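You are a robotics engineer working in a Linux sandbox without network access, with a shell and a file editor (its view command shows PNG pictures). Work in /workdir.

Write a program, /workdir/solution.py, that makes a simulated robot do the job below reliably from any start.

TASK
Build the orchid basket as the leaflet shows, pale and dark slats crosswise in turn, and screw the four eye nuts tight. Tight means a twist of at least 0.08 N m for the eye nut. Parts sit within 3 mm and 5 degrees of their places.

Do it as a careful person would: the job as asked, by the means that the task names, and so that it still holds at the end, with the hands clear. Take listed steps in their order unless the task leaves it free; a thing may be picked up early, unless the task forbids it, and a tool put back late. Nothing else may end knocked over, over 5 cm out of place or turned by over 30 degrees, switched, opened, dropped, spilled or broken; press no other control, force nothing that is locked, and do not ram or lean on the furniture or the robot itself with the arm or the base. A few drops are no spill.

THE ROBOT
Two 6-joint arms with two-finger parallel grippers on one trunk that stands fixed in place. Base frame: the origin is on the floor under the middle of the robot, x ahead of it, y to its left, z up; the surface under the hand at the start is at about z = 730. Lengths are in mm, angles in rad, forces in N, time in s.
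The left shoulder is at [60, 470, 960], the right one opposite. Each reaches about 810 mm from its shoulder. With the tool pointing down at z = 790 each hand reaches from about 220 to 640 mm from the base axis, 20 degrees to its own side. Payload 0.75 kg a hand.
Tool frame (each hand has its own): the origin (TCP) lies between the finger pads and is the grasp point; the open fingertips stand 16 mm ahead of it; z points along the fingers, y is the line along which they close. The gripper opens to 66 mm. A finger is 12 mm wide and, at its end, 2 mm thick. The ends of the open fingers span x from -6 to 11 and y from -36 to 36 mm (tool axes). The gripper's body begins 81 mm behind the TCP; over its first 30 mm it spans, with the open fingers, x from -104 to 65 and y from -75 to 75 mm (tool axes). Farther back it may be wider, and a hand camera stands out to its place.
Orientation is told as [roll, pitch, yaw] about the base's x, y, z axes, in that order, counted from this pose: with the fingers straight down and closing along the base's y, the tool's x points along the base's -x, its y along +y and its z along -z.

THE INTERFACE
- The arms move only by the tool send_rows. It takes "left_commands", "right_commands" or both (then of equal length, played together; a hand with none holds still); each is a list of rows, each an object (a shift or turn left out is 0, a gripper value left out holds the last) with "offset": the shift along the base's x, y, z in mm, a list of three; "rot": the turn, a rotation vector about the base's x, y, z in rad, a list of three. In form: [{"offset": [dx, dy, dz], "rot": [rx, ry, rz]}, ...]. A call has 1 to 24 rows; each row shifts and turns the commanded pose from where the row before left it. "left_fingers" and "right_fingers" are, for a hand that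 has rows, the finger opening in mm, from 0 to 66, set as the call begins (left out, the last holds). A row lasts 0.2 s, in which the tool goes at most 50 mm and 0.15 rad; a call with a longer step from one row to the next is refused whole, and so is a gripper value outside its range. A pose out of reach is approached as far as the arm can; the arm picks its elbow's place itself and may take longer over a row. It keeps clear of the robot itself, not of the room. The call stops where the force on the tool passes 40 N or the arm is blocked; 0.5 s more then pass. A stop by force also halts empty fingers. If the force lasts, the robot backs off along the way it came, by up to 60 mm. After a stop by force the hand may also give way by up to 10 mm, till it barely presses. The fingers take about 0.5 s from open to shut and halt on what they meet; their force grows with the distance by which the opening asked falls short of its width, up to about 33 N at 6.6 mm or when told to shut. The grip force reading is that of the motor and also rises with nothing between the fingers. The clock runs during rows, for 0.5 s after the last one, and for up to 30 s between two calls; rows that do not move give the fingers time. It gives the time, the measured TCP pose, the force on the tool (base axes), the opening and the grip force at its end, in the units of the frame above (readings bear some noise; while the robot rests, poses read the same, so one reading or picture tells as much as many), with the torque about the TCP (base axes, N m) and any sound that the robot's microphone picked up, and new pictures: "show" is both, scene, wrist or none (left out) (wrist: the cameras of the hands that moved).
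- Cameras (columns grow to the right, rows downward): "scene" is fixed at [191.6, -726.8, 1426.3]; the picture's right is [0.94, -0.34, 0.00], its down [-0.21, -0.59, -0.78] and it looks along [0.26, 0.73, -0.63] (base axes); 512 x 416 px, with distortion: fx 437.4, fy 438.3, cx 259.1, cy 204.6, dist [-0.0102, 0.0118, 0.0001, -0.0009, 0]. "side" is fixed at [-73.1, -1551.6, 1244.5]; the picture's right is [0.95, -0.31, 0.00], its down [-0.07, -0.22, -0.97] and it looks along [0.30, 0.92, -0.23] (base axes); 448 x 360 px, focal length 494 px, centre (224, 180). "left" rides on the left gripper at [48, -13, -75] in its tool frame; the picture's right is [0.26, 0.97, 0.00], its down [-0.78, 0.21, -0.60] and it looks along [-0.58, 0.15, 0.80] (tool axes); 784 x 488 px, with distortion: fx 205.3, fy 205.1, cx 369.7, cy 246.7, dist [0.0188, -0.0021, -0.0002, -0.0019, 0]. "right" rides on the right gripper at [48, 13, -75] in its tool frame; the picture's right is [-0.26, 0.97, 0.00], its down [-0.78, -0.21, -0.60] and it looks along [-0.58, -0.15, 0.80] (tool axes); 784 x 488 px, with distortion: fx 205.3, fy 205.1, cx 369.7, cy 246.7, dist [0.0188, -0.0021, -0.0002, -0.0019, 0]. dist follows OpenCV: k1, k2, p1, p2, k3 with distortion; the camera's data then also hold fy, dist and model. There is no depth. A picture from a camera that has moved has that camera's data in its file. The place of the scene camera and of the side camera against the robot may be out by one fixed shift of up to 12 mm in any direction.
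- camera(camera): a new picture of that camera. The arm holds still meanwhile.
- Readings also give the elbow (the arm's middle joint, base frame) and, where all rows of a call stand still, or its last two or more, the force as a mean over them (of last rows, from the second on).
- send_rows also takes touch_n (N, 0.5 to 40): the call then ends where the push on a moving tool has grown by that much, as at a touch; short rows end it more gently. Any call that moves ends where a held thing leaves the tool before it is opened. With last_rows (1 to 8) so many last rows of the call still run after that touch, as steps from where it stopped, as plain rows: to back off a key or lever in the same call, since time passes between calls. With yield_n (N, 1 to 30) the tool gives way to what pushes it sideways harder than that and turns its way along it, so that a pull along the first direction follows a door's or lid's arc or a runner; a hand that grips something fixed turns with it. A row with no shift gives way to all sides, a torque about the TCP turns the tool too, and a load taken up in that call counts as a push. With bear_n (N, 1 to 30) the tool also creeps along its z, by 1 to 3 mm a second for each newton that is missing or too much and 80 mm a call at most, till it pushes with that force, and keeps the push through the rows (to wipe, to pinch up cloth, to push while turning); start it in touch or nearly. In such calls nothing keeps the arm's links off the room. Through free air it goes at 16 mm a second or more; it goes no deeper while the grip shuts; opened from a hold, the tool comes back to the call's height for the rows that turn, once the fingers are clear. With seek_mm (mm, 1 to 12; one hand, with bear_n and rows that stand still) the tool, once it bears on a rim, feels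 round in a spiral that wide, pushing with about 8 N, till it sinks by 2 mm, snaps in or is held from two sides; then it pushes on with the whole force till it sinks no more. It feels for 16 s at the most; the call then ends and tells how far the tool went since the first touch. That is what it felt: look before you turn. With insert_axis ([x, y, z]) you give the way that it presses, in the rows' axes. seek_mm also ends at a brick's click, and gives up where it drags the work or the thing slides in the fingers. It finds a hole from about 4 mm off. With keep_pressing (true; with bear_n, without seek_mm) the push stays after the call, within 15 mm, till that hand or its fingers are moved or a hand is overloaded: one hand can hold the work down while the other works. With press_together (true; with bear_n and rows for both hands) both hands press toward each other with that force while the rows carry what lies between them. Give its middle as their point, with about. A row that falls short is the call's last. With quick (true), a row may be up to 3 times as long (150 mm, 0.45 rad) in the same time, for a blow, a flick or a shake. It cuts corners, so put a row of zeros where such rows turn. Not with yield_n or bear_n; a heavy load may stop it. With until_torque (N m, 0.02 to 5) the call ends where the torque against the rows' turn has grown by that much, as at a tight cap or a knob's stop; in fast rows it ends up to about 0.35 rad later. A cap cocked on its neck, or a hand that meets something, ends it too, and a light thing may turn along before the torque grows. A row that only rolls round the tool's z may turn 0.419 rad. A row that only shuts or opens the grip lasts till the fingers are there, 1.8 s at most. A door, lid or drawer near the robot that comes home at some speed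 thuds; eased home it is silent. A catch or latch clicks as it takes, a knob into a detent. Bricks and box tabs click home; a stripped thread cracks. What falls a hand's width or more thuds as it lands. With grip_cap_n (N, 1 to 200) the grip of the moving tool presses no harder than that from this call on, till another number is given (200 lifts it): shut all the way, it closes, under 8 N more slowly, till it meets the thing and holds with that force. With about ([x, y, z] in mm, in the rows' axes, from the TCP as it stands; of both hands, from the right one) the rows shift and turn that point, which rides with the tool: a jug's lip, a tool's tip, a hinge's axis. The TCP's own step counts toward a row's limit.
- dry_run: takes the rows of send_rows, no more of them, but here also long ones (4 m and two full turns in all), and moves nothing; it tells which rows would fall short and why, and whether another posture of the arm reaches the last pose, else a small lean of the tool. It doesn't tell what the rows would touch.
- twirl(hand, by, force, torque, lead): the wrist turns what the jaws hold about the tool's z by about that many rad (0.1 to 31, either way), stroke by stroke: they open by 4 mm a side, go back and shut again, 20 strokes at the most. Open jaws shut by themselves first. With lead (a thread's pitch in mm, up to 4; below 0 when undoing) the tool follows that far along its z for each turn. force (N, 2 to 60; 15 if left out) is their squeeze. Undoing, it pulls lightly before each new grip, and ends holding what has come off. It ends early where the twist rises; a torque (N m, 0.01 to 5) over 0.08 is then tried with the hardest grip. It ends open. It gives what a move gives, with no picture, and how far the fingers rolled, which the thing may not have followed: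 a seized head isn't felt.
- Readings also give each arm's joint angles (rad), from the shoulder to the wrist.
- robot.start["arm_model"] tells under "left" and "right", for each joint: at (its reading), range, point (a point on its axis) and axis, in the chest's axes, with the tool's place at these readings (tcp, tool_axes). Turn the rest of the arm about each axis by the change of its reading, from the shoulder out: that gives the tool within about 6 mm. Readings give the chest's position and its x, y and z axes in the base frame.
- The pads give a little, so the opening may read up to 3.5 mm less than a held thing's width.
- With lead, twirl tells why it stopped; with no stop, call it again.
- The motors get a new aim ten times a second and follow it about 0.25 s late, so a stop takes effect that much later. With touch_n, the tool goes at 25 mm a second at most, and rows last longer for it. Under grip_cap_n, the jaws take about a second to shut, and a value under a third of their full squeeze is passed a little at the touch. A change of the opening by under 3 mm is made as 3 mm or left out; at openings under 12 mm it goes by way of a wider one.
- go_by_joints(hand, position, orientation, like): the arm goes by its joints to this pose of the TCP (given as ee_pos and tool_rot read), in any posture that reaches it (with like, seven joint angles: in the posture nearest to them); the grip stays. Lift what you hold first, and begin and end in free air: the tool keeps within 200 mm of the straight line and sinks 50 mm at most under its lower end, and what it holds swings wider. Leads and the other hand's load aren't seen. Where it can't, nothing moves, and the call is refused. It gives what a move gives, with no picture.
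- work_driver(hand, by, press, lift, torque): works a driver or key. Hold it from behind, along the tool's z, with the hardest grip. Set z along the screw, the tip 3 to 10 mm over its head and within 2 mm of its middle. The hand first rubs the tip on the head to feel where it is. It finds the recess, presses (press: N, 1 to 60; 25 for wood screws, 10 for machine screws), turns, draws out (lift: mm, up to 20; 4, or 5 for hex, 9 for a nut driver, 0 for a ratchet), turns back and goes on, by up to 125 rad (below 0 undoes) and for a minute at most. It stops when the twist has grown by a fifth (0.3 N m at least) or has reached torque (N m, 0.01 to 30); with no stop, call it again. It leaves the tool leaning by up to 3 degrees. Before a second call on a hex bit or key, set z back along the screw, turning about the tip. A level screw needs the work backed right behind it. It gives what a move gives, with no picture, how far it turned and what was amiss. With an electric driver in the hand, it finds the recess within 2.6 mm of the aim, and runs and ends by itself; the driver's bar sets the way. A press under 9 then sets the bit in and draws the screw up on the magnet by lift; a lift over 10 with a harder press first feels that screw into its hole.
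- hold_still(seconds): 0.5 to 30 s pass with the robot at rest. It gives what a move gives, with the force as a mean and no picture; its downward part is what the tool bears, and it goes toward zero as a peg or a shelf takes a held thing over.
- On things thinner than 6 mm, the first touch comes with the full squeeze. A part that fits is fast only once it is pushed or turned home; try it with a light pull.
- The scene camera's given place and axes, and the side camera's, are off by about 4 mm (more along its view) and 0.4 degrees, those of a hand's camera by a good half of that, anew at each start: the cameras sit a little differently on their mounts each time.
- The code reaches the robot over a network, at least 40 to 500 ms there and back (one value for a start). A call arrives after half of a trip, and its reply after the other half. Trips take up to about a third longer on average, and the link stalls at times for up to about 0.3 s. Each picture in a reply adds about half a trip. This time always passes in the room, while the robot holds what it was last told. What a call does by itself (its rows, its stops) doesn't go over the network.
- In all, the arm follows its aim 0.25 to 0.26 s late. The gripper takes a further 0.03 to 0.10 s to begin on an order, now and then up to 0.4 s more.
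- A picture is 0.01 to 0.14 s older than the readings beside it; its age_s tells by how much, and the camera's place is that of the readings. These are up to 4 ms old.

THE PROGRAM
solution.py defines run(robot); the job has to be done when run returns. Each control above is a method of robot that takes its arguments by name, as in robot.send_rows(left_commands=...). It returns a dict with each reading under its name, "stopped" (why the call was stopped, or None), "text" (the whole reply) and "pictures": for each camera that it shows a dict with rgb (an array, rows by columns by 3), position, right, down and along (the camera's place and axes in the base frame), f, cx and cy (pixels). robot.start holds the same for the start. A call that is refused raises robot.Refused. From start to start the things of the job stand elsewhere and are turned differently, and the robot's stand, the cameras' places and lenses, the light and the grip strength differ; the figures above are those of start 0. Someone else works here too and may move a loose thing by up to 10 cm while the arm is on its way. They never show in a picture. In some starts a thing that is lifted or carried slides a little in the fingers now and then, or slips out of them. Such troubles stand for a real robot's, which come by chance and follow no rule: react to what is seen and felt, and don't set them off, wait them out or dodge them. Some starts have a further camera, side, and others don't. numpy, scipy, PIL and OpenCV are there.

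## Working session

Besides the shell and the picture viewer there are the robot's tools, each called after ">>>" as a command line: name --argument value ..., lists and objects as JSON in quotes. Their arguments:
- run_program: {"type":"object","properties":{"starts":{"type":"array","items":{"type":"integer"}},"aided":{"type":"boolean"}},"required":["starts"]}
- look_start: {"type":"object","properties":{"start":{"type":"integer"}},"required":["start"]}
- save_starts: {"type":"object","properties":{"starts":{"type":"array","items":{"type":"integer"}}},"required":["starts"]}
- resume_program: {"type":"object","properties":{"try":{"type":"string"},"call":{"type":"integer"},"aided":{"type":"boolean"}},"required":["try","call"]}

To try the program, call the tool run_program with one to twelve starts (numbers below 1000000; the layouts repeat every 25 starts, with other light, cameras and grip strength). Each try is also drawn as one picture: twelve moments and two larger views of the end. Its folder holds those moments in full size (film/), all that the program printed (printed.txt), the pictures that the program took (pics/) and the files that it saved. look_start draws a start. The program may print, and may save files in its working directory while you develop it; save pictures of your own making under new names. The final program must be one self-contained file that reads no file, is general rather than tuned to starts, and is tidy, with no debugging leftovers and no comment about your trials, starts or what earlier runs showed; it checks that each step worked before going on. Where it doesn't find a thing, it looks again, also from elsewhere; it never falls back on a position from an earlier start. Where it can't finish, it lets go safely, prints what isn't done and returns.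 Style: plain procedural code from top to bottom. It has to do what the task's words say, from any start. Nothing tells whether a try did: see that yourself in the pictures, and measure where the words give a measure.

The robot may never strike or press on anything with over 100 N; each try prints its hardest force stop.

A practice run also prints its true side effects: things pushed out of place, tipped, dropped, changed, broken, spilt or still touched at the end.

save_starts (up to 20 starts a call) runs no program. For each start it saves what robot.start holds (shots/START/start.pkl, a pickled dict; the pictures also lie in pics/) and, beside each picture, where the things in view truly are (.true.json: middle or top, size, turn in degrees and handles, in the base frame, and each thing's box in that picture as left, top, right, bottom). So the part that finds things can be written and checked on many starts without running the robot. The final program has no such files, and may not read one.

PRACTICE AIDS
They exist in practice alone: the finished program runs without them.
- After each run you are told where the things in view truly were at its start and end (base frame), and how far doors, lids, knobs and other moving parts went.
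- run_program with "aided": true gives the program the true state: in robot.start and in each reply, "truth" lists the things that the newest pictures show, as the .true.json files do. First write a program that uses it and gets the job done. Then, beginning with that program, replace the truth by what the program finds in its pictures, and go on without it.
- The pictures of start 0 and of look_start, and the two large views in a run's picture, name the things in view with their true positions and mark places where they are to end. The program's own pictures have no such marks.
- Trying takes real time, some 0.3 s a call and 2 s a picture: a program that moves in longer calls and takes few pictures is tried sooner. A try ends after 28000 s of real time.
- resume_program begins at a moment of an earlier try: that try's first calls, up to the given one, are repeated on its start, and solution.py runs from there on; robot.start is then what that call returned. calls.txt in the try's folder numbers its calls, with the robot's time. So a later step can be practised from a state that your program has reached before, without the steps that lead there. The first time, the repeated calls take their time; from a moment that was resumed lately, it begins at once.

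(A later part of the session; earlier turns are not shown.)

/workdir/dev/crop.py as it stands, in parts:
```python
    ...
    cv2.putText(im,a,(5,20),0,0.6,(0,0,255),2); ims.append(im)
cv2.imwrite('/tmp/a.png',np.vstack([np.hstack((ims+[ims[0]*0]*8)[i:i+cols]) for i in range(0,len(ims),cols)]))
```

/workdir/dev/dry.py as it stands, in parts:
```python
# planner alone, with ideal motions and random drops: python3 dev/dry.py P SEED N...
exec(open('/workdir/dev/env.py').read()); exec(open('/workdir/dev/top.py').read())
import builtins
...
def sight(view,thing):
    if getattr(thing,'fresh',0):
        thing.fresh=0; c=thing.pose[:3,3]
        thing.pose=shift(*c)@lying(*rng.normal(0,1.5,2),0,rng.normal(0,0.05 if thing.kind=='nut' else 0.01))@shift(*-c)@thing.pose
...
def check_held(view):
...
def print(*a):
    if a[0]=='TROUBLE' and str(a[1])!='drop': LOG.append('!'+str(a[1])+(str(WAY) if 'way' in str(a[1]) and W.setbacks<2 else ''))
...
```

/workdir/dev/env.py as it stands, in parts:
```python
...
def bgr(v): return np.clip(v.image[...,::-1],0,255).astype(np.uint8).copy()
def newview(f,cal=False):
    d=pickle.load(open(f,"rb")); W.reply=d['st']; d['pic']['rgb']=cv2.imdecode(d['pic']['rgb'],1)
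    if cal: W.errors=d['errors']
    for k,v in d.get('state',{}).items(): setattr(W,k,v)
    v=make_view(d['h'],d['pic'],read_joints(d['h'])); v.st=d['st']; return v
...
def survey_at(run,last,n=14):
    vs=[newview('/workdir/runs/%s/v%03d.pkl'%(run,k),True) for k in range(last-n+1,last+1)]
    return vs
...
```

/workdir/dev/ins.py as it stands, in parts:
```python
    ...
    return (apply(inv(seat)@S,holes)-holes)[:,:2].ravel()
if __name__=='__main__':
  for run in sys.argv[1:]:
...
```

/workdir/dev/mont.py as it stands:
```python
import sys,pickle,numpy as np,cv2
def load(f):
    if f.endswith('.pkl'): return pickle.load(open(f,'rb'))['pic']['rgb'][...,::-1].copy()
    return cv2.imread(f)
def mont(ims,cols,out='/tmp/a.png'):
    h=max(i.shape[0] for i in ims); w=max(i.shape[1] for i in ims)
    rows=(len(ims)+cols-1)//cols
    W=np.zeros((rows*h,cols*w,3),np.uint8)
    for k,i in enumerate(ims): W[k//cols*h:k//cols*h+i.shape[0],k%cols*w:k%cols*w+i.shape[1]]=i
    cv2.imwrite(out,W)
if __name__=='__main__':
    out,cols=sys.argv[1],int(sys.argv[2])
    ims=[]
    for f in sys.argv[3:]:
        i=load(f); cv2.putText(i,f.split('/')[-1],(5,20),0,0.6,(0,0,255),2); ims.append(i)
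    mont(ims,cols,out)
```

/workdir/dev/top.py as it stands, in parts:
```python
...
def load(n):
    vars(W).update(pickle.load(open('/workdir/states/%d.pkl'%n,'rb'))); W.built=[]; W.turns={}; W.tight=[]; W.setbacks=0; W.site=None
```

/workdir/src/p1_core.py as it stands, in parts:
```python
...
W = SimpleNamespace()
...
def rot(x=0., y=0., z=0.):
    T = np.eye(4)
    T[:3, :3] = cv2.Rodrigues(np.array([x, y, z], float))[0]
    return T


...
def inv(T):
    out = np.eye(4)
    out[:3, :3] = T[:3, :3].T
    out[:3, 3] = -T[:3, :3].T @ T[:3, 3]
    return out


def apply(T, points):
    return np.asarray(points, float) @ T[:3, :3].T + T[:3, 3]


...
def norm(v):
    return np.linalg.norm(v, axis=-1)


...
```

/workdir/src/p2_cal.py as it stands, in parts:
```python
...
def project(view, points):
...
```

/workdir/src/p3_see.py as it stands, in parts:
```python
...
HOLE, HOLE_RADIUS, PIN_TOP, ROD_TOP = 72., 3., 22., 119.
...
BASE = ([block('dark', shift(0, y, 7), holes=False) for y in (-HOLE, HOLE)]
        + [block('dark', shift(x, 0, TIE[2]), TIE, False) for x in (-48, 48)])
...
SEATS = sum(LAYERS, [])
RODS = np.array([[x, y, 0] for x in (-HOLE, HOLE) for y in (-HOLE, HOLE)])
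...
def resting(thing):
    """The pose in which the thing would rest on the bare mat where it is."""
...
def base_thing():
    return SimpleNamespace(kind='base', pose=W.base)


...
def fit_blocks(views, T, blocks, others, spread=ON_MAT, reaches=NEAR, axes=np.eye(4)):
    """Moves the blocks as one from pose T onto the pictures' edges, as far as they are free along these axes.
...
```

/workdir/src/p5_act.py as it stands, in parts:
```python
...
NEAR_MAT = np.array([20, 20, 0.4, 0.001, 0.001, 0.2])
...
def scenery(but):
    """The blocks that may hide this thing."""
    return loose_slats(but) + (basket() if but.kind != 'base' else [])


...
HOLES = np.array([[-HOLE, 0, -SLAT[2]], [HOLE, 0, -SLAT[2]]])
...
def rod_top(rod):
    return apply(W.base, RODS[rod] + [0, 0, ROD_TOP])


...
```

```bash
cd /workdir; awk '/== start nut/{f=1} f' runs/030_start70/log.txt | grep -v "  go \|nut on\|straddle\| turn \| step " | awk '/== start nut/{p=1} /== tighten|== pick/{print; p=0} p||/TROUBLE|STOP/' | cut -c1-175 | head -150
```

```text
== start nut 3
[v215 call 810 t=1817 cpu=164]
held nut [ -0.82  -1.53   0.04 -36.49  59.26 -43.87] 0.89 (array([13.3, -7.4, -1.5]), array([0.1 , 0.28, 0.  ]), 15.7, 24.0)
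sight base [359.19 279.26 738.84] [-0.14  1.29 -0.74  2.8  -0.82 -0.99] 0.72
nut gap [-3.57  8.86 27.58] [-0.05  0.06  1.  ]
  settle [-0.45  0.14 -2.48] [ 0.53  7.44 -3.37 -1.98  3.88 -5.24]
  settle [-0.26  0.01 -1.42] [-0.56  2.76  0.62  0.56 -1.42 -7.47]
  settle [-0.11  0.58 -0.93] [ 1.5   3.44 -2.38 -1.35  4.11  9.42]
  settle [ 0.41 -0.08 -0.53] [ 0.97  0.07  1.89 -1.39 -4.82 -2.16]
lag 6.360728876395115 [ 3.2 -2.  16.5]
[v216 call 820 t=1828 cpu=164]
held nut [  0.21  -1.21   0.01 -26.87   6.61 -57.41] 0.9 (array([ 3.2, -2. , 16.5]), array([ 0.25,  0.33, -0.01]), 15.9, 24.1)
sight base [359.29 279.25 739.58] [ 0.01  0.09  0.74  0.92  0.01 -2.04] 0.6
nut gap [ 1.01 -0.25  1.52] [-0.04  0.01  1.  ]
MISS nut
[v217 call 822 t=1834 cpu=164]
held nut [ -0.08  -1.33   0.01 -18.7   28.28 -55.37] 0.89 (array([12.1, -9.3, -1.5]), array([0.24, 0.21, 0.01]), 15.7, 23.6)
wide 0.69 [-4.36 -5.23  0.1  -2.07 -0.71 -3.28]
sight base [354.   283.54 739.1 ] [-4.36 -5.23 -0.49 -0.71 -1.51 -3.28] 0.69
nut gap [ 1.49  5.88 26.97] [-0.03  0.03  1.  ]
  settle [ 0.13  0.08 -0.04] [ 0.86 -0.13  0.37 -1.24 -0.88 -0.09]
  settle [-0.54 -0.06 -0.37] [ 1.   -0.09  1.55 -4.08 -0.55  1.25]
  settle [0.6  0.13 0.32] [ 0.77  2.06 -4.61  0.52  4.5  -2.95]
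  settle [-0.02 -0.18  0.13] [-1.68 -1.13  1.47  3.1  -2.2   2.43]
lag 5.131451117451661 [ 3.1 -1.6 15.8]
[v218 call 832 t=1847 cpu=167]
held nut [  0.55  -0.9    0.01 -27.81  17.83 -61.9 ] 0.9 (array([ 3.1, -1.6, 15.8]), array([ 0.24,  0.35, -0.01]), 15.7, 23.8)
sight base [354.15 283.23 739.83] [ 0.31  0.15  0.73  0.45  1.31 -1.29] 0.62
nut gap [0.73 0.4  0.46] [-0.04  0.02  1.  ]
[v219 call 834 t=1853 cpu=167]
[v220 call 836 t=1857 cpu=167]
pull [-3.3   2.26  1.75] [0.64 0.51 0.04] (array([-6.4,  4.6, -7.8]), array([-0.2 , -0.36,  0.02]), 15.7, 24.0)
== tighten 3
== pick left nut [538.31 336.98 749.24] lean -0.68 [-0.03 10.14 27.08]
== pick left nut [548.94 312.98 738.93] lean 0.0 [ 0.  0. 18.]
== start nut 1
[v266 call 1019 t=2191 cpu=187]
held nut [ -0.66   0.74   0.    25.55   5.   -37.95] 0.84 (array([12.3, -4.2, -1.1]), array([0.07, 0.29, 0.01]), 15.7, 23.8)
sight base [344.24 270.81 739.57] [ 0.57 -0.    1.11 -1.73  0.45  8.86] 0.65
nut gap [-3.87  9.61 26.94] [-0.03 -0.01  1.  ]
  settle [-0.9   0.44 -2.33] [-2.1   7.27 -2.4   4.89  5.33 -5.14]
  settle [-0.91 -0.02 -2.06] [-2.13  5.32 -0.39  2.65  1.83 -4.25]
  settle [ 0.61  0.4  -0.01] [ 0.74  2.06 -3.23  1.63  2.59 -0.89]
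  settle [-0.03 -0.05  0.3 ] [ 0.94  1.63 -3.72 -2.33  5.57  1.27]
lag 2.554237619867081 [ 4.1 -1.  12.2]
[v267 call 1029 t=2202 cpu=187]
held nut [ -0.84   0.82   0.     7.13  20.67 -31.9 ] 0.87 (array([ 4.1, -1. , 12.2]), array([0.06, 0.42, 0.01]), 15.7, 24.6)
wide 0.55 [ 0.58 -1.23  0.43 -3.56 -2.4   9.75]
sight base [342.86 270.72 739.45] [ 0.57 -1.26 -0.12 -0.44  1.59  8.5 ] 0.56
nut gap [ 2.9  -0.77 -1.42] [-0.   -0.02  1.  ]
MISS nut
[v268 call 1031 t=2210 cpu=190]
held nut [  0.03   0.91   0.08  73.21 -58.3  -46.65] 0.84 (array([ 5.4, -4.1, -2.8]), array([-0.09, -0.29, -0.01]), 15.9, 23.4)
wide 0.65 [ -4.5    6.5    0.56  -3.82  -3.18 -28.32]
sight base [350.5  272.76 739.62] [ -4.51   6.5    0.2    0.3   -0.56 -28.83] 0.66
nut gap [-13.93   8.25  27.83] [-0.1   0.04  0.99]
  settle [-0.12 -0.24 -0.58] [-0.45  2.41 -1.59 -0.37  1.64 -3.56]
  settle [0.32 0.01 0.08] [ 0.47 -1.34  1.86 -0.36 -3.9  -0.75]
lag 4.225014066864674 [ 2.   0.  14.8]
[v269 call 1037 t=2219 cpu=193]
held nut [ -0.41   1.55   0.04 -21.57  63.56 -35.31] 0.86 (array([ 2. ,  0. , 14.8]), array([0.13, 0.36, 0.05]), 15.9, 23.4)
sight base [349.52 272.61 739.44] [ 0.5  -0.85 -0.19 -0.83  1.27 14.68] 0.58
nut gap [ 2.82 -1.07  0.35] [ 0.03 -0.05  1.  ]
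MISS nut
[v270 call 1039 t=2225 cpu=193]
held nut [  0.37   1.06   0.13 108.32 -50.62 -53.01] 0.83 (array([13.9, -6.7, -4.7]), array([0.26, 0.1 , 0.02]), 16.2, 24.3)
wide 0.27 [-7.32  2.95  1.9  -0.94 -0.45 10.83]
sight base [353.73 278.79 740.97] [-7.26  1.75  1.56  4.43  2.21 15.6 ] 0.27
TROUBLE a part is not where it was 1039 
  settle [ 2.03 -0.16  2.67] [ 2.05 -3.64 -3.03 -3.28 -1.47  2.63]
  settle [0.28 0.04 0.7 ] [ 0.17 -0.6  -1.52  0.33  1.92 -0.96]
feel 36 0.25009913451401644 [ 5.8 -0.7  3.2]
feel 32 -0.8054840170771058 [2.5 0.  3.3]
feel 28 -0.6811703814487373 [2.2 0.  3.3]
feel 24 -0.5486838380426207 [2.7 0.1 3.7]
feel 20 -0.5173080553273621 [2.3 0.  3.8]
feel 16 -0.8847742933029394 [ 2.  -1.3  3.5]
feel 12 -0.2505102110998223 [ 2.  -0.5  3.4]
feel 8 -1.0111184701272578 [ 2.7 -0.2  2.2]
feel 4 -1.2679969635099724 [-2.4  1.3  5.1]
feel 0 2.1213772966849547 [-3.7  2.   8.1]
[v271 call 1062 t=2271 cpu=196]
[v272 call 1063 t=2276 cpu=197]
[v273 call 1064 t=2280 cpu=197]
[v274 call 1066 t=2287 cpu=197]
[v275 call 1068 t=2296 cpu=197]
[v276 call 1069 t=2301 cpu=197]
[v277 call 1070 t=2304 cpu=197]
[v278 call 1072 t=2311 cpu=197]
[v279 call 1073 t=2316 cpu=197]
[v280 call 1074 t=2319 cpu=197]
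[v281 call 1076 t=2326 cpu=197]
[v282 call 1078 t=2336 cpu=197]
[v283 call 1079 t=2340 cpu=197]
[v284 call 1080 t=2344 cpu=197]
basket [356.45 282.8  738.73] [ 0.01 -0.02  1.  ] 0.7550415183867141
rod 0 0.0
rod 1 0.0
rod 2 0.0
nut [ 294.86 -114.07  749.73] [ 0.91  0.34 -0.23] 0.86 0.4008954
nut [ 327.87 -301.22  749.01] [ 0.31  0.92 -0.23] 0.88 0.40736923
nut [547.02 313.18 738.21] [-0.  0.  1.] 0.81 0.31366506
plan work nut [ 294.86 -114.07] [ 379.64 -134.45]
== pick left nut [ 294.86 -114.07  749.73] lean -0.55 [ 3.92 10.07 24.64]
== pick left nut [ 385.68 -133.56  749.38] lean -0.68 [-0.81 10.06 26.97]
== pick left nut [368.01   1.04 739.42] lean 0.0 [ 0.  0. 18.]
STOP 1122 stopped in row 5 (left hand): the held thing left the tool; the commanded pose is now the measured one
TROUBLE a move was stopped 1122 
== pick left nut [546.73 313.63 738.9 ] lean 0 [ 3.06  0.   28.08]
== pick left nut [558.97 303.84 738.96] lean 0.0 [ 0.  0. 18.]
== start nut 1
[v315 call 1171 t=2649 cpu=258]
held nut [  0.18  -0.85   0.   -17.39 -10.75 -34.9 ] 0.88 (array([11.5, -3.1, -1.1]), array([0.04, 0.32, 0.03]), 15.7, 23.8)
sight base [357.22 282.58 739.55] [-0.45 -0.14  0.55 -3.38 -4.2   5.94] 0.63
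nut gap [-5.81  7.28 27.2 ] [-0.02 -0.02  1.  ]
  settle [ 0.68  0.44 -1.62] [-0.68  8.06 -6.67  5.01  5.21 -4.24]
  settle [ 0.47 -0.03 -1.86] [-0.89  6.25 -2.95  2.78 -0.15 -2.59]
  settle [-0.51  0.4  -0.66] [ 1.36  4.2  -4.23 -1.96  7.97  2.98]
  settle [ 0.67 -0.23  0.01] [ 0.26 -0.05  0.03 -0.34 -3.36 -0.98]
  settle [ 0.27 -0.59  0.42] [-1.45 -0.33 -1.05  0.86 -0.27 -3.25]
  settle [0.13 0.48 0.03] [ 1.05 -0.37  0.52  0.38 -0.44  1.49]
lag 3.780649685256094 [ 4.5 -1.7 15.7]
[v316 call 1185 t=2665 cpu=258]
held nut [  0.86  -0.67   0.   -14.87 -17.6  -34.07] 0.88 (array([ 4.5, -1.7, 15.7]), array([0.12, 0.4 , 0.  ]), 15.7, 23.5)
wide 0.52 [ 0.05  0.57  0.4  -4.22 -3.15  5.32]
sight base [357.88 282.28 739.47] [ 0.02  0.73 -0.08 -1.33  1.09  4.52] 0.52
nut gap [-0.85  0.27 -0.12] [-0.01 -0.02  1.  ]
[v317 call 1187 t=2674 cpu=261]
[v318 call 1189 t=2677 cpu=261]
pull [-2.79  1.57  0.93] [-0.63  0.15 -0.68] (array([ 0.7, -0.4, -6.5]), array([ 0.01, -0.14, -0.05]), 15.7, 23.8)
== tighten 1
== pick left nut [367.5   15.94 749.26] lean 0 [-0.02 10.44 21.64]
== pick left nut [392.45  11.82 749.31] lean -0.68 [-0.01  9.99 27.04]
== pick left nut [386.33  11.19 739.36] lean 0.0 [ 0.  0. 18.]
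== start nut 2
[v373 call 1399 t=3068 cpu=287]
held nut [ -0.24  -0.95   0.02 -40.05  24.88   3.75] 0.84 (array([ 4.9, -7.7, -0.4]), array([ 0.1 ,  0.06, -0.05]), 15.7, 24.1)
sight base [328.45 271.43 738.56] [-1.58  0.77 -0.3  -1.84 -0.67 -6.02] 0.69
nut gap [-0.69  8.4  28.11] [-0.05  0.04  1.  ]
  settle [-0.9   1.5  -3.56] [-1.34  7.31  6.14  3.2  -6.69 -2.84]
  settle [ 0.07  0.17 -0.45] [ 1.74  0.62  1.15 -1.97 -1.89  3.31]
  settle [-0.07  0.01 -0.14] [ 2.64  0.22  0.35 -4.75 -0.52  3.86]
lag 2.662606740137335 [ 0.3 -0.8 13.9]
[v374 call 1407 t=3076 cpu=288]
held nut [   0.57   -0.14    0.28   43.13 -173.13   14.39] 0.89 (array([ 0.3, -0.8, 13.9]), array([ 0.37,  0.26, -0.04]), 15.9, 23.8)
wide 0.79 [  3.4   -5.78   1.27   2.22   0.38 -35.61]
sight base [321.76 270.9  740.27] [  3.41  -5.79   1.68   5.49   6.44 -35.91] 0.8
nut gap [ 7.15 -2.88 -1.94] [ 0.01 -0.17  0.98]
MISS nut
STOP 1408 stopped in row 5 (left hand): the force on the tool passed its limit at 40 N (the readings are from after the stop); the commanded pose is now the measured one
```

```bash
cd /workdir; cat src/p0_debug.py; cat > dev/tips.py <<'E'
exec(open('/workdir/dev/env.py').read())
import re,io,contextlib
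def cases(pat):
    for f in sorted(glob.glob('/workdir/runs/%s/log.txt'%pat)):
        L=open(f).read().split('\n'); rod=None; last=None
        for i,l in enumerate(L):
            if l.startswith('== '): rod=int(l.split()[-1]) if l.startswith('== start nut') else None; first=True
            if l.startswith('[v'): 
                if rod is not None and first: last=int(l[2:].split()[0])
            if rod is not None and l.startswith('lag'):
                res=next((m[:8] for m in L[i+1:] if m.startswith(('MISS','TROUBLE','== '))),'')
                gap=next((m[8:m.index(']')+1] for m in L[i+1:i+9] if m.startswith('nut gap')),'')
                yield f.split('/')[-2],last,rod,float(l.split()[1]),gap,res
                first=False
            if l.startswith('MISS nut'): first=True
if __name__=='__main__':
    ims=[]
    for run,n,rod,lag,gap,res in cases(sys.argv[1]):
        v=newview('/workdir/runs/%s/v%03d.pkl'%(run,n),True)
        with contextlib.redirect_stdout(io.StringIO()):
            try: sight(v,base_thing())
            except Trouble: pass
        c=project(v,rod_top(rod)); k=5; x0,y0=int(c[0])-30,int(c[1])-30
        im=cv2.resize(bgr(v)[y0:y0+60,x0:x0+60],None,fx=k,fy=k,interpolation=cv2.INTER_CUBIC)
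        a=np.arange(12)*np.pi/6
        for p in project(v,rod_top(rod)+2.5*np.c_[np.cos(a),np.sin(a),0*a]): cv2.circle(im,(int((p[0]-x0+.5)*k),int((p[1]-y0+.5)*k)),1,(0,0,255),-1)
        cv2.putText(im,'%s %d lag %.1f %s'%(run[-2:],n,lag,res),(3,15),0,0.5,(0,255,0),1); cv2.putText(im,gap,(3,290),0,0.5,(0,255,0),1); ims.append(im)
    cols=7
    cv2.imwrite('/tmp/a.png',np.vstack([np.hstack((ims+[ims[0]*0]*8)[i:i+cols]) for i in range(0,len(ims),cols)]))
E
python3 dev/tips.py '030_start7[0-4]'
```

```text
import pickle as _pk, time as _time, builtins as _bi
_log = []


def print(*a, **k):
    if not hasattr(W, 'robot'):
        return None if getattr(W, 'quiet', 0) else _bi.print(*a, **k)
    if not _log:
        _log.append(open('log.txt', 'w'))
    _bi.print(*a, file=_log[0], flush=True)
    if isinstance(a[0], str) and a[0].startswith(('Not done', 'Done')):
        _bi.print(*a)


def keep(hand, tag=''):
    W.shots += 1
    picture = dict(W.reply['pictures'][hand])
    picture['rgb'] = cv2.imencode('.png', np.ascontiguousarray(picture['rgb']))[1]
    _pk.dump(dict(h=hand, pic=picture, st={k: v for k, v in W.reply.items() if k not in ('pictures', 'text')},
                  errors=W.errors, call=W.calls, state={k: v for k, v in vars(W).items() if k not in ('robot', 'reply', 'errors', 'quiet', 'cloud')}), open('v%03d.pkl' % W.shots, 'wb'))
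    print('[v%03d call %d t=%.0f cpu=%.0f]' % (W.shots, W.calls, W.reply['time_s'], _time.process_time()))


def F(h):
    return np.array(W.reply[h + '_force']), np.array(W.reply[h + '_torque']), W.reply[h + '_grip_width'], W.reply[h + '_finger_force']


def rel(A, B):
    D = inv(B) @ A
    return np.r_[D[:3, 3], turn_of(D) * 1000]
```

View /tmp/a.png

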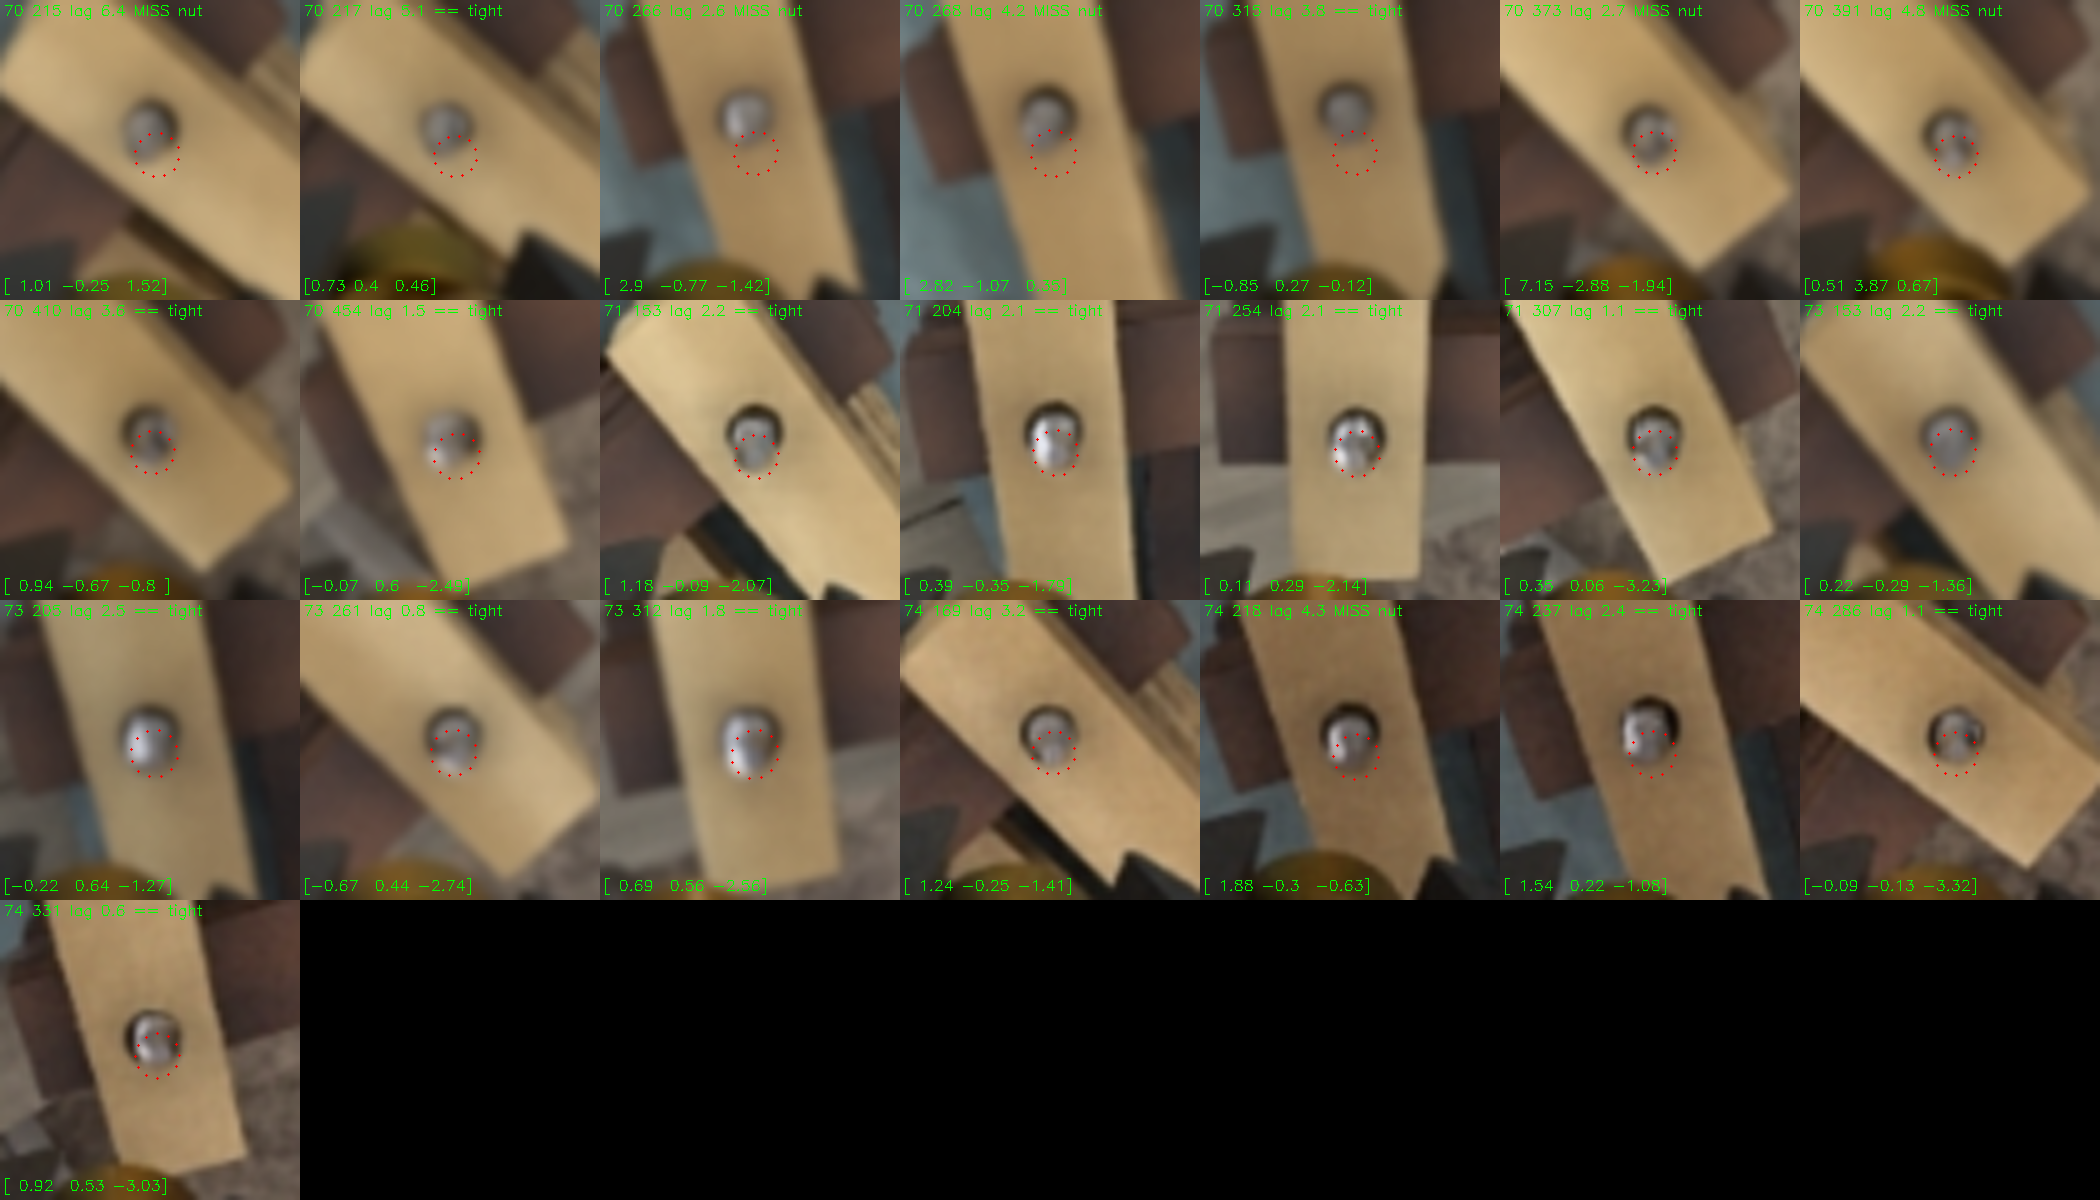

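```bash
cd /workdir; cat > /tmp/t2.py <<'E'
__name__='x'
exec(open('/workdir/dev/tips.py').read())
ims=[]
for run,n,rod,lag,gap,res in cases(sys.argv[1]):
    v=newview('/workdir/runs/%s/v%03d.pkl'%(run,n),True)
    with contextlib.redirect_stdout(io.StringIO()):
        try: sight(v,base_thing())
        except Trouble: pass
    B=W.base; m0=fit_blocks([v],B,BASE+W.built,[],NEAR_MAT,(2,))[1]; t0=rod_top(rod); out=[]
    for sp in (np.array([20,20,3,0.001,0.001,0.2]),np.array([20,20,3,0.02,0.02,0.2])):
        T,met,_=fit_blocks([v],B,BASE+W.built,[],sp)
        out.append('%s %s %.2f'%(apply(T,RODS[rod]+[0,0,ROD_TOP])-t0,T[:2,2]*1000,met))
    print(run[-2:],n,rod,'lag %.1f'%lag,'%.2f'%m0,' | '.join(out))
    W.base=T
    c=project(v,rod_top(rod)); k=5; x0,y0=int(c[0])-30,int(c[1])-30
    im=cv2.resize(bgr(v)[y0:y0+60,x0:x0+60],None,fx=k,fy=k,interpolation=cv2.INTER_CUBIC)
    a=np.arange(12)*np.pi/6
    for p in project(v,rod_top(rod)+2.5*np.c_[np.cos(a),np.sin(a),0*a]): cv2.circle(im,(int((p[0]-x0+.5)*k),int((p[1]-y0+.5)*k)),1,(0,0,255),-1)
    cv2.putText(im,'%s %d lag %.1f %s'%(run[-2:],n,lag,res),(3,15),0,0.5,(0,255,0),1); cv2.putText(im,gap,(3,290),0,0.5,(0,255,0),1); ims.append(im)
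cols=7
cv2.imwrite('/tmp/a.png',np.vstack([np.hstack((ims+[ims[0]*0]*8)[i:i+cols]) for i in range(0,len(ims),cols)]))
E
python3 /tmp/t2.py '030_start7[0-4]'
```

```text
70 215 3 lag 6.4 0.72 [ 0.25 -0.01 -0.3 ] [ 4.64 -1.35] 0.73 | [ 0.83  0.01 -1.22] [13.77 -2.14] 0.76
70 217 3 lag 5.1 0.69 [ 0.25  0.05 -0.14] [4.18 1.26] 0.70 | [ 1.06  0.25 -0.9 ] [14.32  2.89] 0.75
70 266 1 lag 2.6 0.65 [ 0.65 -0.1  -0.48] [9.33 4.26] 0.69 | [ 2.18 -0.44 -1.58] [21.81  5.88] 0.75
70 268 1 lag 4.2 0.65 [ 0.67 -0.06 -0.76] [10.38  2.57] 0.70 | [ 2.12 -0.49 -2.03] [23.3   3.47] 0.79
70 315 1 lag 3.8 0.63 [ 0.64 -0.14 -0.58] [10.04  3.95] 0.66 | [ 2.34 -0.56 -2.  ] [24.62  5.48] 0.76
70 373 2 lag 2.7 0.68 [ 0.4  -0.02  0.76] [10.41  6.08] 0.79 | [ 0.75 -0.28  1.71] [17.1   4.78] 0.84
70 391 2 lag 4.8 0.70 [ 0.41 -0.02  0.7 ] [9.9 6. ] 0.78 | [ 0.74 -0.24  1.54] [15.98  4.78] 0.84
70 410 2 lag 3.6 0.73 [0.35 0.02 0.77] [10.14  6.47] 0.78 | [ 0.69 -0.23  1.7 ] [16.9   4.86] 0.80
70 454 0 lag 1.5 0.54 [ 0.03  0.19 -0.15] [3.14 6.33] 0.55 | [ 0.16  0.53 -1.38] [22.99  8.9 ] 0.59
71 153 3 lag 2.2 0.72 [ 0.09 -0.12 -0.22] [ 1.18 -3.41] 0.72 | [ 0.37 -0.2  -0.81] [ 3.84 -6.15] 0.73
71 204 1 lag 2.1 0.74 [ 0.09 -0.03 -0.09] [ 3.23 -0.25] 0.73 | [ 0.2  -0.07 -0.17] [ 4.42 -0.33] 0.75
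71 254 0 lag 2.1 0.80 [ 0.07 -0.02 -0.  ] [ 4.37 -0.65] 0.81 | [ 0.25 -0.06  0.04] [ 8.44 -1.34] 0.82
71 307 2 lag 1.1 0.81 [ 0.03 -0.04  0.  ] [ 0.8  -2.81] 0.81 | [ 0.22 -0.17  0.36] [ 5.16 -4.3 ] 0.81
73 153 3 lag 2.2 0.67 [-0.05 -0.    0.09] [-1.66  0.38] 0.67 | [-0.25 -0.02  0.33] [-4.18  0.23] 0.67
73 205 1 lag 2.5 0.75 [ 0.05  0.04 -0.13] [1.33 2.67] 0.76 | [ 0.09  0.11 -0.26] [1.64 3.82] 0.76
73 261 2 lag 0.8 0.84 [-0.07  0.03 -0.03] [-2.39  1.79] 0.84 | [-0.25  0.13 -0.18] [-4.99  3.07] 0.85
73 312 0 lag 1.8 0.64 [-0.05  0.01 -0.18] [0.44 2.62] 0.64 | [-0.08  0.05 -0.38] [1.2  3.95] 0.65
74 169 3 lag 3.2 0.71 [-0.07  0.11 -0.06] [-0.09  2.48] 0.72 | [-0.1   0.25  0.13] [-0.02  4.66] 0.71
74 218 1 lag 4.3 0.76 [ 0.17  0.04 -0.25] [4.51 4.05] 0.76 | [ 0.32  0.08 -0.49] [5.76 5.64] 0.75
74 237 1 lag 2.4 0.78 [ 0.1  -0.11  0.03] [ 2.95 -2.9 ] 0.78 | [ 0.17 -0.2   0.09] [ 3.44 -3.98] 0.78
74 286 2 lag 1.1 0.88 [-0.    0.1  -0.05] [-1.18  8.03] 0.87 | [-0.29  0.26 -0.4 ] [-5.05  9.56] 0.88
74 331 0 lag 0.6 0.58 [-0.04  0.07 -0.57] [2.19 6.26] 0.63 | [-0.2   0.24 -1.73] [ 7.12 12.68] 0.63
```

View /tmp/a.png

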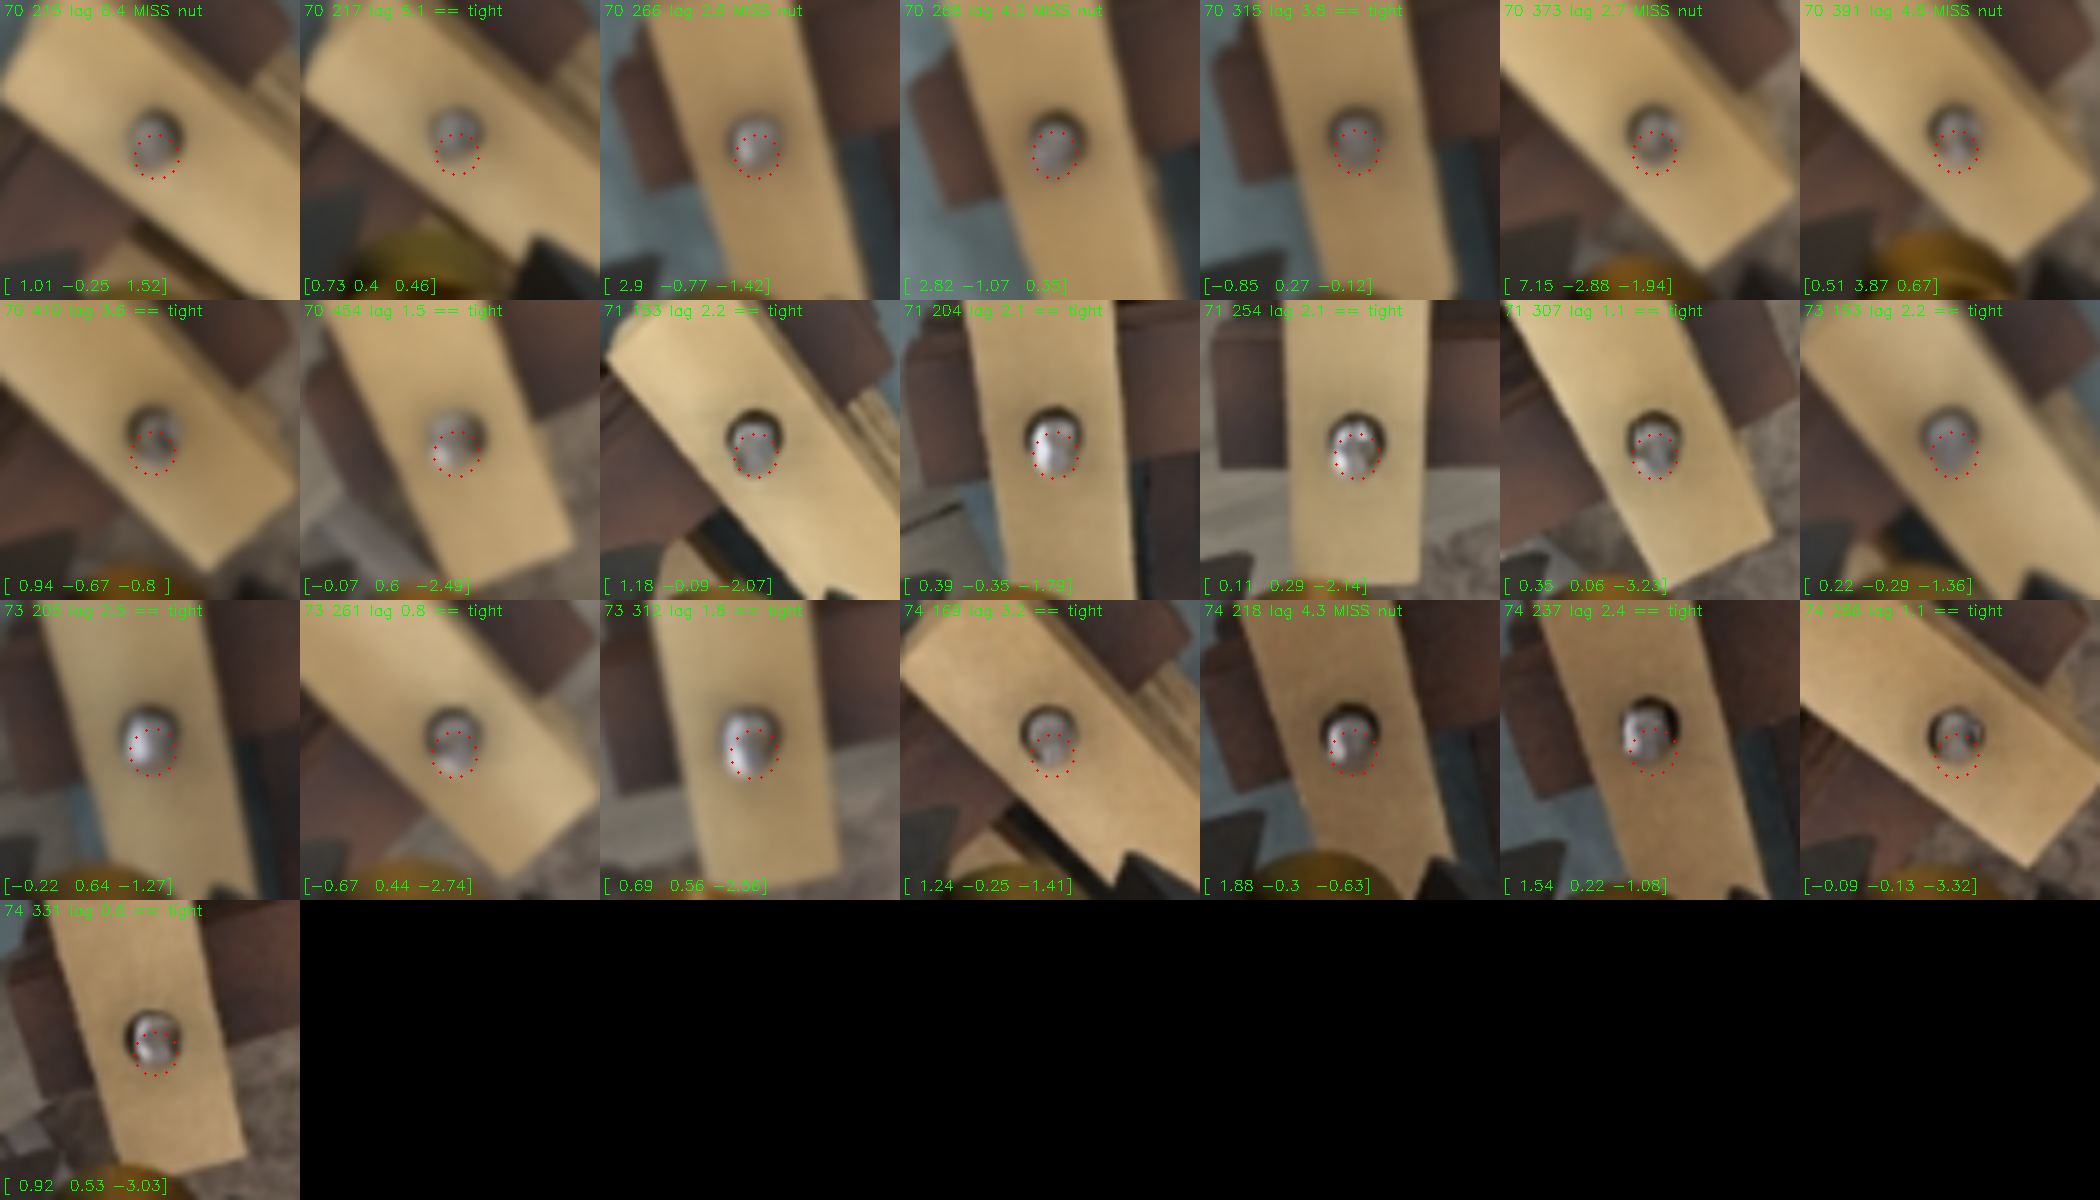

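```bash
cd /workdir; cat > /tmp/t3.py <<'E'
exec(open('/workdir/dev/env.py').read())
W.quiet=1
rows=[]
SP=[NEAR_MAT,np.array([20,20,1,0.003,0.003,0.2]),np.array([20,20,2,0.007,0.007,0.2]),np.array([20,20,3,0.02,0.02,0.2])]
for f in sorted(glob.glob('/workdir/runs/%s/log.txt'%sys.argv[1])):
    L=open(f).read().split('\n'); run=f.split('/')[-2]
    for i,l in enumerate(L):
        if l.startswith('[v'): n=int(l[2:].split()[0])
        if l.startswith('gaps') and not L[i+1].startswith('MISS'):
            v=newview('/workdir/runs/%s/v%03d.pkl'%(run,n),True)
            try: check_held(v)
            except Trouble: continue
            k=len(W.built); seat=SEATS[k].pose; out=[int(run[-2:]),k]
            start=resting(base_thing())
            for sp in SP:
                T,met,_=fit_blocks([v],start,BASE+W.built,scenery(base_thing()),sp)
                g=min((apply(inv(T@s)@W.held.thing.pose,HOLES)-HOLES for s in (seat,seat@rot(z=np.pi))),key=lambda g:np.abs(g[:,:2]).max())
                out+= [norm(g[:,:2]).max(),met]
            rows.append(out)
pickle.dump(np.array(rows),open('/tmp/t3_%s.pkl'%sys.argv[2],'wb'))
E
(python3 /tmp/t3.py '030_start6*' a & python3 /tmp/t3.py '030_start7*' b; wait); python3 - <<'E'
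import pickle,numpy as np
np.set_printoptions(precision=2,suppress=True,linewidth=200)
r=np.vstack([pickle.load(open('/tmp/t3_%s.pkl'%x,'rb')) for x in 'ab'])
for lo,hi in((0,2),(2,4),(4,8),(8,12),(12,16)):
    s=r[(r[:,1]>=lo)&(r[:,1]<hi)]; print(lo,hi,len(s),'rms',np.sqrt((s[:,2::2]**2).mean(0)),'max',s[:,2::2].max(0),'met',s[:,3::2].mean(0))
for st in np.unique(r[:,0]):
    s=r[(r[:,0]==st)&(r[:,1]>1)]; print(st,len(s),np.sqrt((s[:,2::2]**2).mean(0)))
E
```

```text
0 2 24 rms [0.68 0.71 0.78 0.83] max [1.04 1.02 1.09 1.32] met [0.74 0.77 0.78 0.78]
2 4 24 rms [0.65 0.79 0.96 1.04] max [1.19 1.26 1.57 1.68] met [0.85 0.85 0.85 0.85]
4 8 48 rms [0.63 0.65 0.85 1.02] max [1.33 1.18 1.7  2.55] met [0.79 0.79 0.79 0.79]
8 12 48 rms [0.75 0.72 0.81 0.86] max [2.07 1.5  1.63 1.77] met [0.77 0.78 0.78 0.78]
12 16 46 rms [0.66 0.69 0.68 0.7 ] max [1.83 1.53 1.38 1.4 ] met [0.74 0.75 0.75 0.75]
64.0 14 [0.54 0.61 0.67 0.7 ]
65.0 14 [0.56 0.62 0.7  0.73]
66.0 13 [0.62 0.79 0.95 1.02]
67.0 14 [0.34 0.58 0.78 0.86]
68.0 14 [1.01 0.77 0.84 1.04]
69.0 14 [0.58 0.69 0.77 0.8 ]
70.0 14 [1.09 0.77 0.87 1.03]
71.0 14 [0.52 0.61 0.71 0.75]
72.0 13 [0.6  0.77 0.92 0.98]
73.0 14 [0.6  0.68 0.83 0.92]
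74.0 14 [0.79 0.87 0.92 1.01]
75.0 14 [0.49 0.61 0.75 0.81]
```

```bash
cd /workdir; grep -n "STOP\|TROUBLE" runs/030_start72/log.txt | head -8 | cut -c1-150; n=$(grep -n "STOP 469" runs/030_start72/log.txt | cut -d: -f1); sed -n "$((n-22)),$((n+6))p" runs/030_start72/log.txt | cut -c1-170; ls runs/030_start72 | grep -v "^v[0-9]"; sed -n '465,472p' runs/030_start72/calls.txt | cut -c1-300
```

```text
688:STOP 469 stopped in row 6 (left hand): the held thing left the tool; the commanded pose is now the measured one
689:TROUBLE a move was stopped 469 
964:TROUBLE a part is missing 659 
1004:TROUBLE a part is missing 684 
1042:TROUBLE a part is missing 706 
1080:TROUBLE a part is missing 728 
1118:TROUBLE a part is missing 750 
1156:TROUBLE a part is missing 772 
  fits [0.94 1.  ]
held pale [ 1.08  0.92  0.11  0.47 -8.67 -4.31] 0.94 (array([-4.2, -6.6,  1.5]), array([-0.12,  0.09,  0.05]), 14.8, 33.0)
  settle [0.26 0.34 0.22] [ 0.87  2.04 -4.89 -2.69  3.05 -2.35]
down [-0.26  0.08 -0.29  1.19 -1.51 -2.87] (array([2.7, 3.7, 3.2]), array([-0.33,  0.13, -0.03]), 14.8, 33.4)
  go right [400.32 -13.32 807.38] [0.92 0.95 0.88 0.03 1.33 1.01] [ 0.43 -0.36  2.58]
[v109 call 457 t=725 cpu=56]
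  fits [1. 1.]
sight pale [397.03 -12.67 745.5 ] [-0.03  0.74 -0.5  -0.28  0.13 -2.11] 1.2
== pick left pale [397.03 -12.67 745.5 ] lean 0.0 [-27.   0.  11.]
  go right [ 270. -440.  980.] [ 0.13 -0.45  2.28  0.03  1.33  0.23] [ 0.81 -0.86  3.4 ]
  go left [370.03 -12.68 806.5 ] [-1.    0.97  0.85 -0.01  1.32 -1.02] [-1.78  2.42 -1.68]
[v110 call 460 t=737 cpu=56]
  fits [1. 1.]
sight pale [396.74 -12.5  745.83] [-0.29  0.17  0.33  0.55 -0.3   1.24] 1.2
  settle [ 1.27 -1.65  6.76] [  0.12 -15.3    7.03   0.64  -6.78  -3.7 ]
  settle [0.76 0.04 1.17] [ 2.69  1.99 -8.06 -4.47  8.09  1.26]
[v111 call 465 t=740 cpu=56]
  fits [0.97 1.  ]
sight pale [396.41 -12.29 745.95] [-0.33  0.21  0.12  0.34 -0.33  0.2 ] 1.17
closed [ 0.39 -0.31  0.86] [-0.19  0.72  0.14 -4.03  1.22 -2.06] (array([-3.6,  6.7,  7. ]), array([-0.09,  0.16, -0.01]), 14.8, 32.7)
  go left [369.41 -12.35 806.93] [-1.    0.97  0.85 -0.01  1.31 -1.02] [ 0.64 -0.71  0.99]
== slat 11
STOP 469 stopped in row 6 (left hand): the held thing left the tool; the commanded pose is now the measured one
TROUBLE a move was stopped 469 
  go left [366.34  -4.23 946.8 ] [-1.    0.82  0.67 -0.01  1.62 -1.02] [-1.04  0.97  0.7 ]
  go left [270. 440. 980.] [-0.14 -0.46  2.29 -0.01  1.31 -0.16] [2.08 1.2  1.69]
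  go right [ 300. -110.  990.] [0.93 0.3  1.41 0.12 1.5  1.12] [-1.3   0.34 -1.23]
[v112 call 475 t=760 cpu=56]
  go right [400. -60. 960.] [0.86 0.53 1.14 0.03 1.34 0.06] [ 0.36 -0.07  0.11]
calls.txt
film
film.png
log.txt
pics
printed.txt
solution.py
465 740.0 s camera
466 741.0 s go_by_joints
467 742.1 s send_rows
468 743.7 s send_rows
469 745.5 s send_rows
470 746.3 s go_by_joints
471 747.6 s send_rows
472 749.2 s send_rows
```

```bash
cd /workdir; for d in runs/029_* runs/030_*; do grep -B1 -H "left the tool\|has slipped out" $d/log.txt | grep -v "^--" | grep "STOP\|slipped" | sed 's/log.txt//' | cut -c1-90; done
```

```text
runs/029_start54/:STOP 593 stopped in row 5 (left hand): the held thing left the tool; the
runs/029_start56/:STOP 34 stopped in row 5 (left hand): the held thing left the tool; the 
runs/029_start56/:STOP 487 stopped in row 13 (left hand): the held thing left the tool; th
runs/029_start56/:STOP 813 stopped in row 2 (left hand): the held thing left the tool; the
runs/029_start56/:STOP 1344 stopped in row 5 (right hand): the held thing left the tool; t
runs/029_start57/:STOP 313 stopped in row 5 (left hand): the held thing left the tool; the
runs/029_start62/:TROUBLE a part has slipped out 667
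runs/029_start63/:STOP 506 stopped in row 5 (left hand): the held thing left the tool; the
runs/029_start63/:STOP 668 stopped in row 18 (left hand): the held thing left the tool; th
runs/029_start63/:STOP 1032 stopped in row 5 (left hand): the held thing left the tool; th
runs/030_start64/:STOP 1242 stopped in row 1 (left hand): the held thing left the tool; th
runs/030_start65/:STOP 1494 stopped in row 1 (left hand): the held thing left the tool; th
runs/030_start66/:STOP 292 stopped in row 11 (left hand): the held thing left the tool; th
runs/030_start66/:STOP 425 stopped in row 5 (left hand): the held thing left the tool; the
runs/030_start67/:STOP 635 stopped in row 5 (left hand): the held thing left the tool; the
runs/030_start69/:STOP 448 stopped in row 8 (left hand): the held thing left the tool; the
runs/030_start70/:STOP 404 stopped in row 5 (left hand): the held thing left the tool; the
runs/030_start70/:STOP 547 stopped in row 5 (left hand): the held thing left the tool; the
runs/030_start70/:STOP 703 stopped in row 5 (right hand): the held thing left the tool; th
runs/030_start70/:STOP 1122 stopped in row 5 (left hand): the held thing left the tool; th
runs/030_start72/:STOP 469 stopped in row 6 (left hand): the held thing left the tool; the
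runs/030_start74/:STOP 167 stopped in row 5 (left hand): the held thing left the tool; the
```

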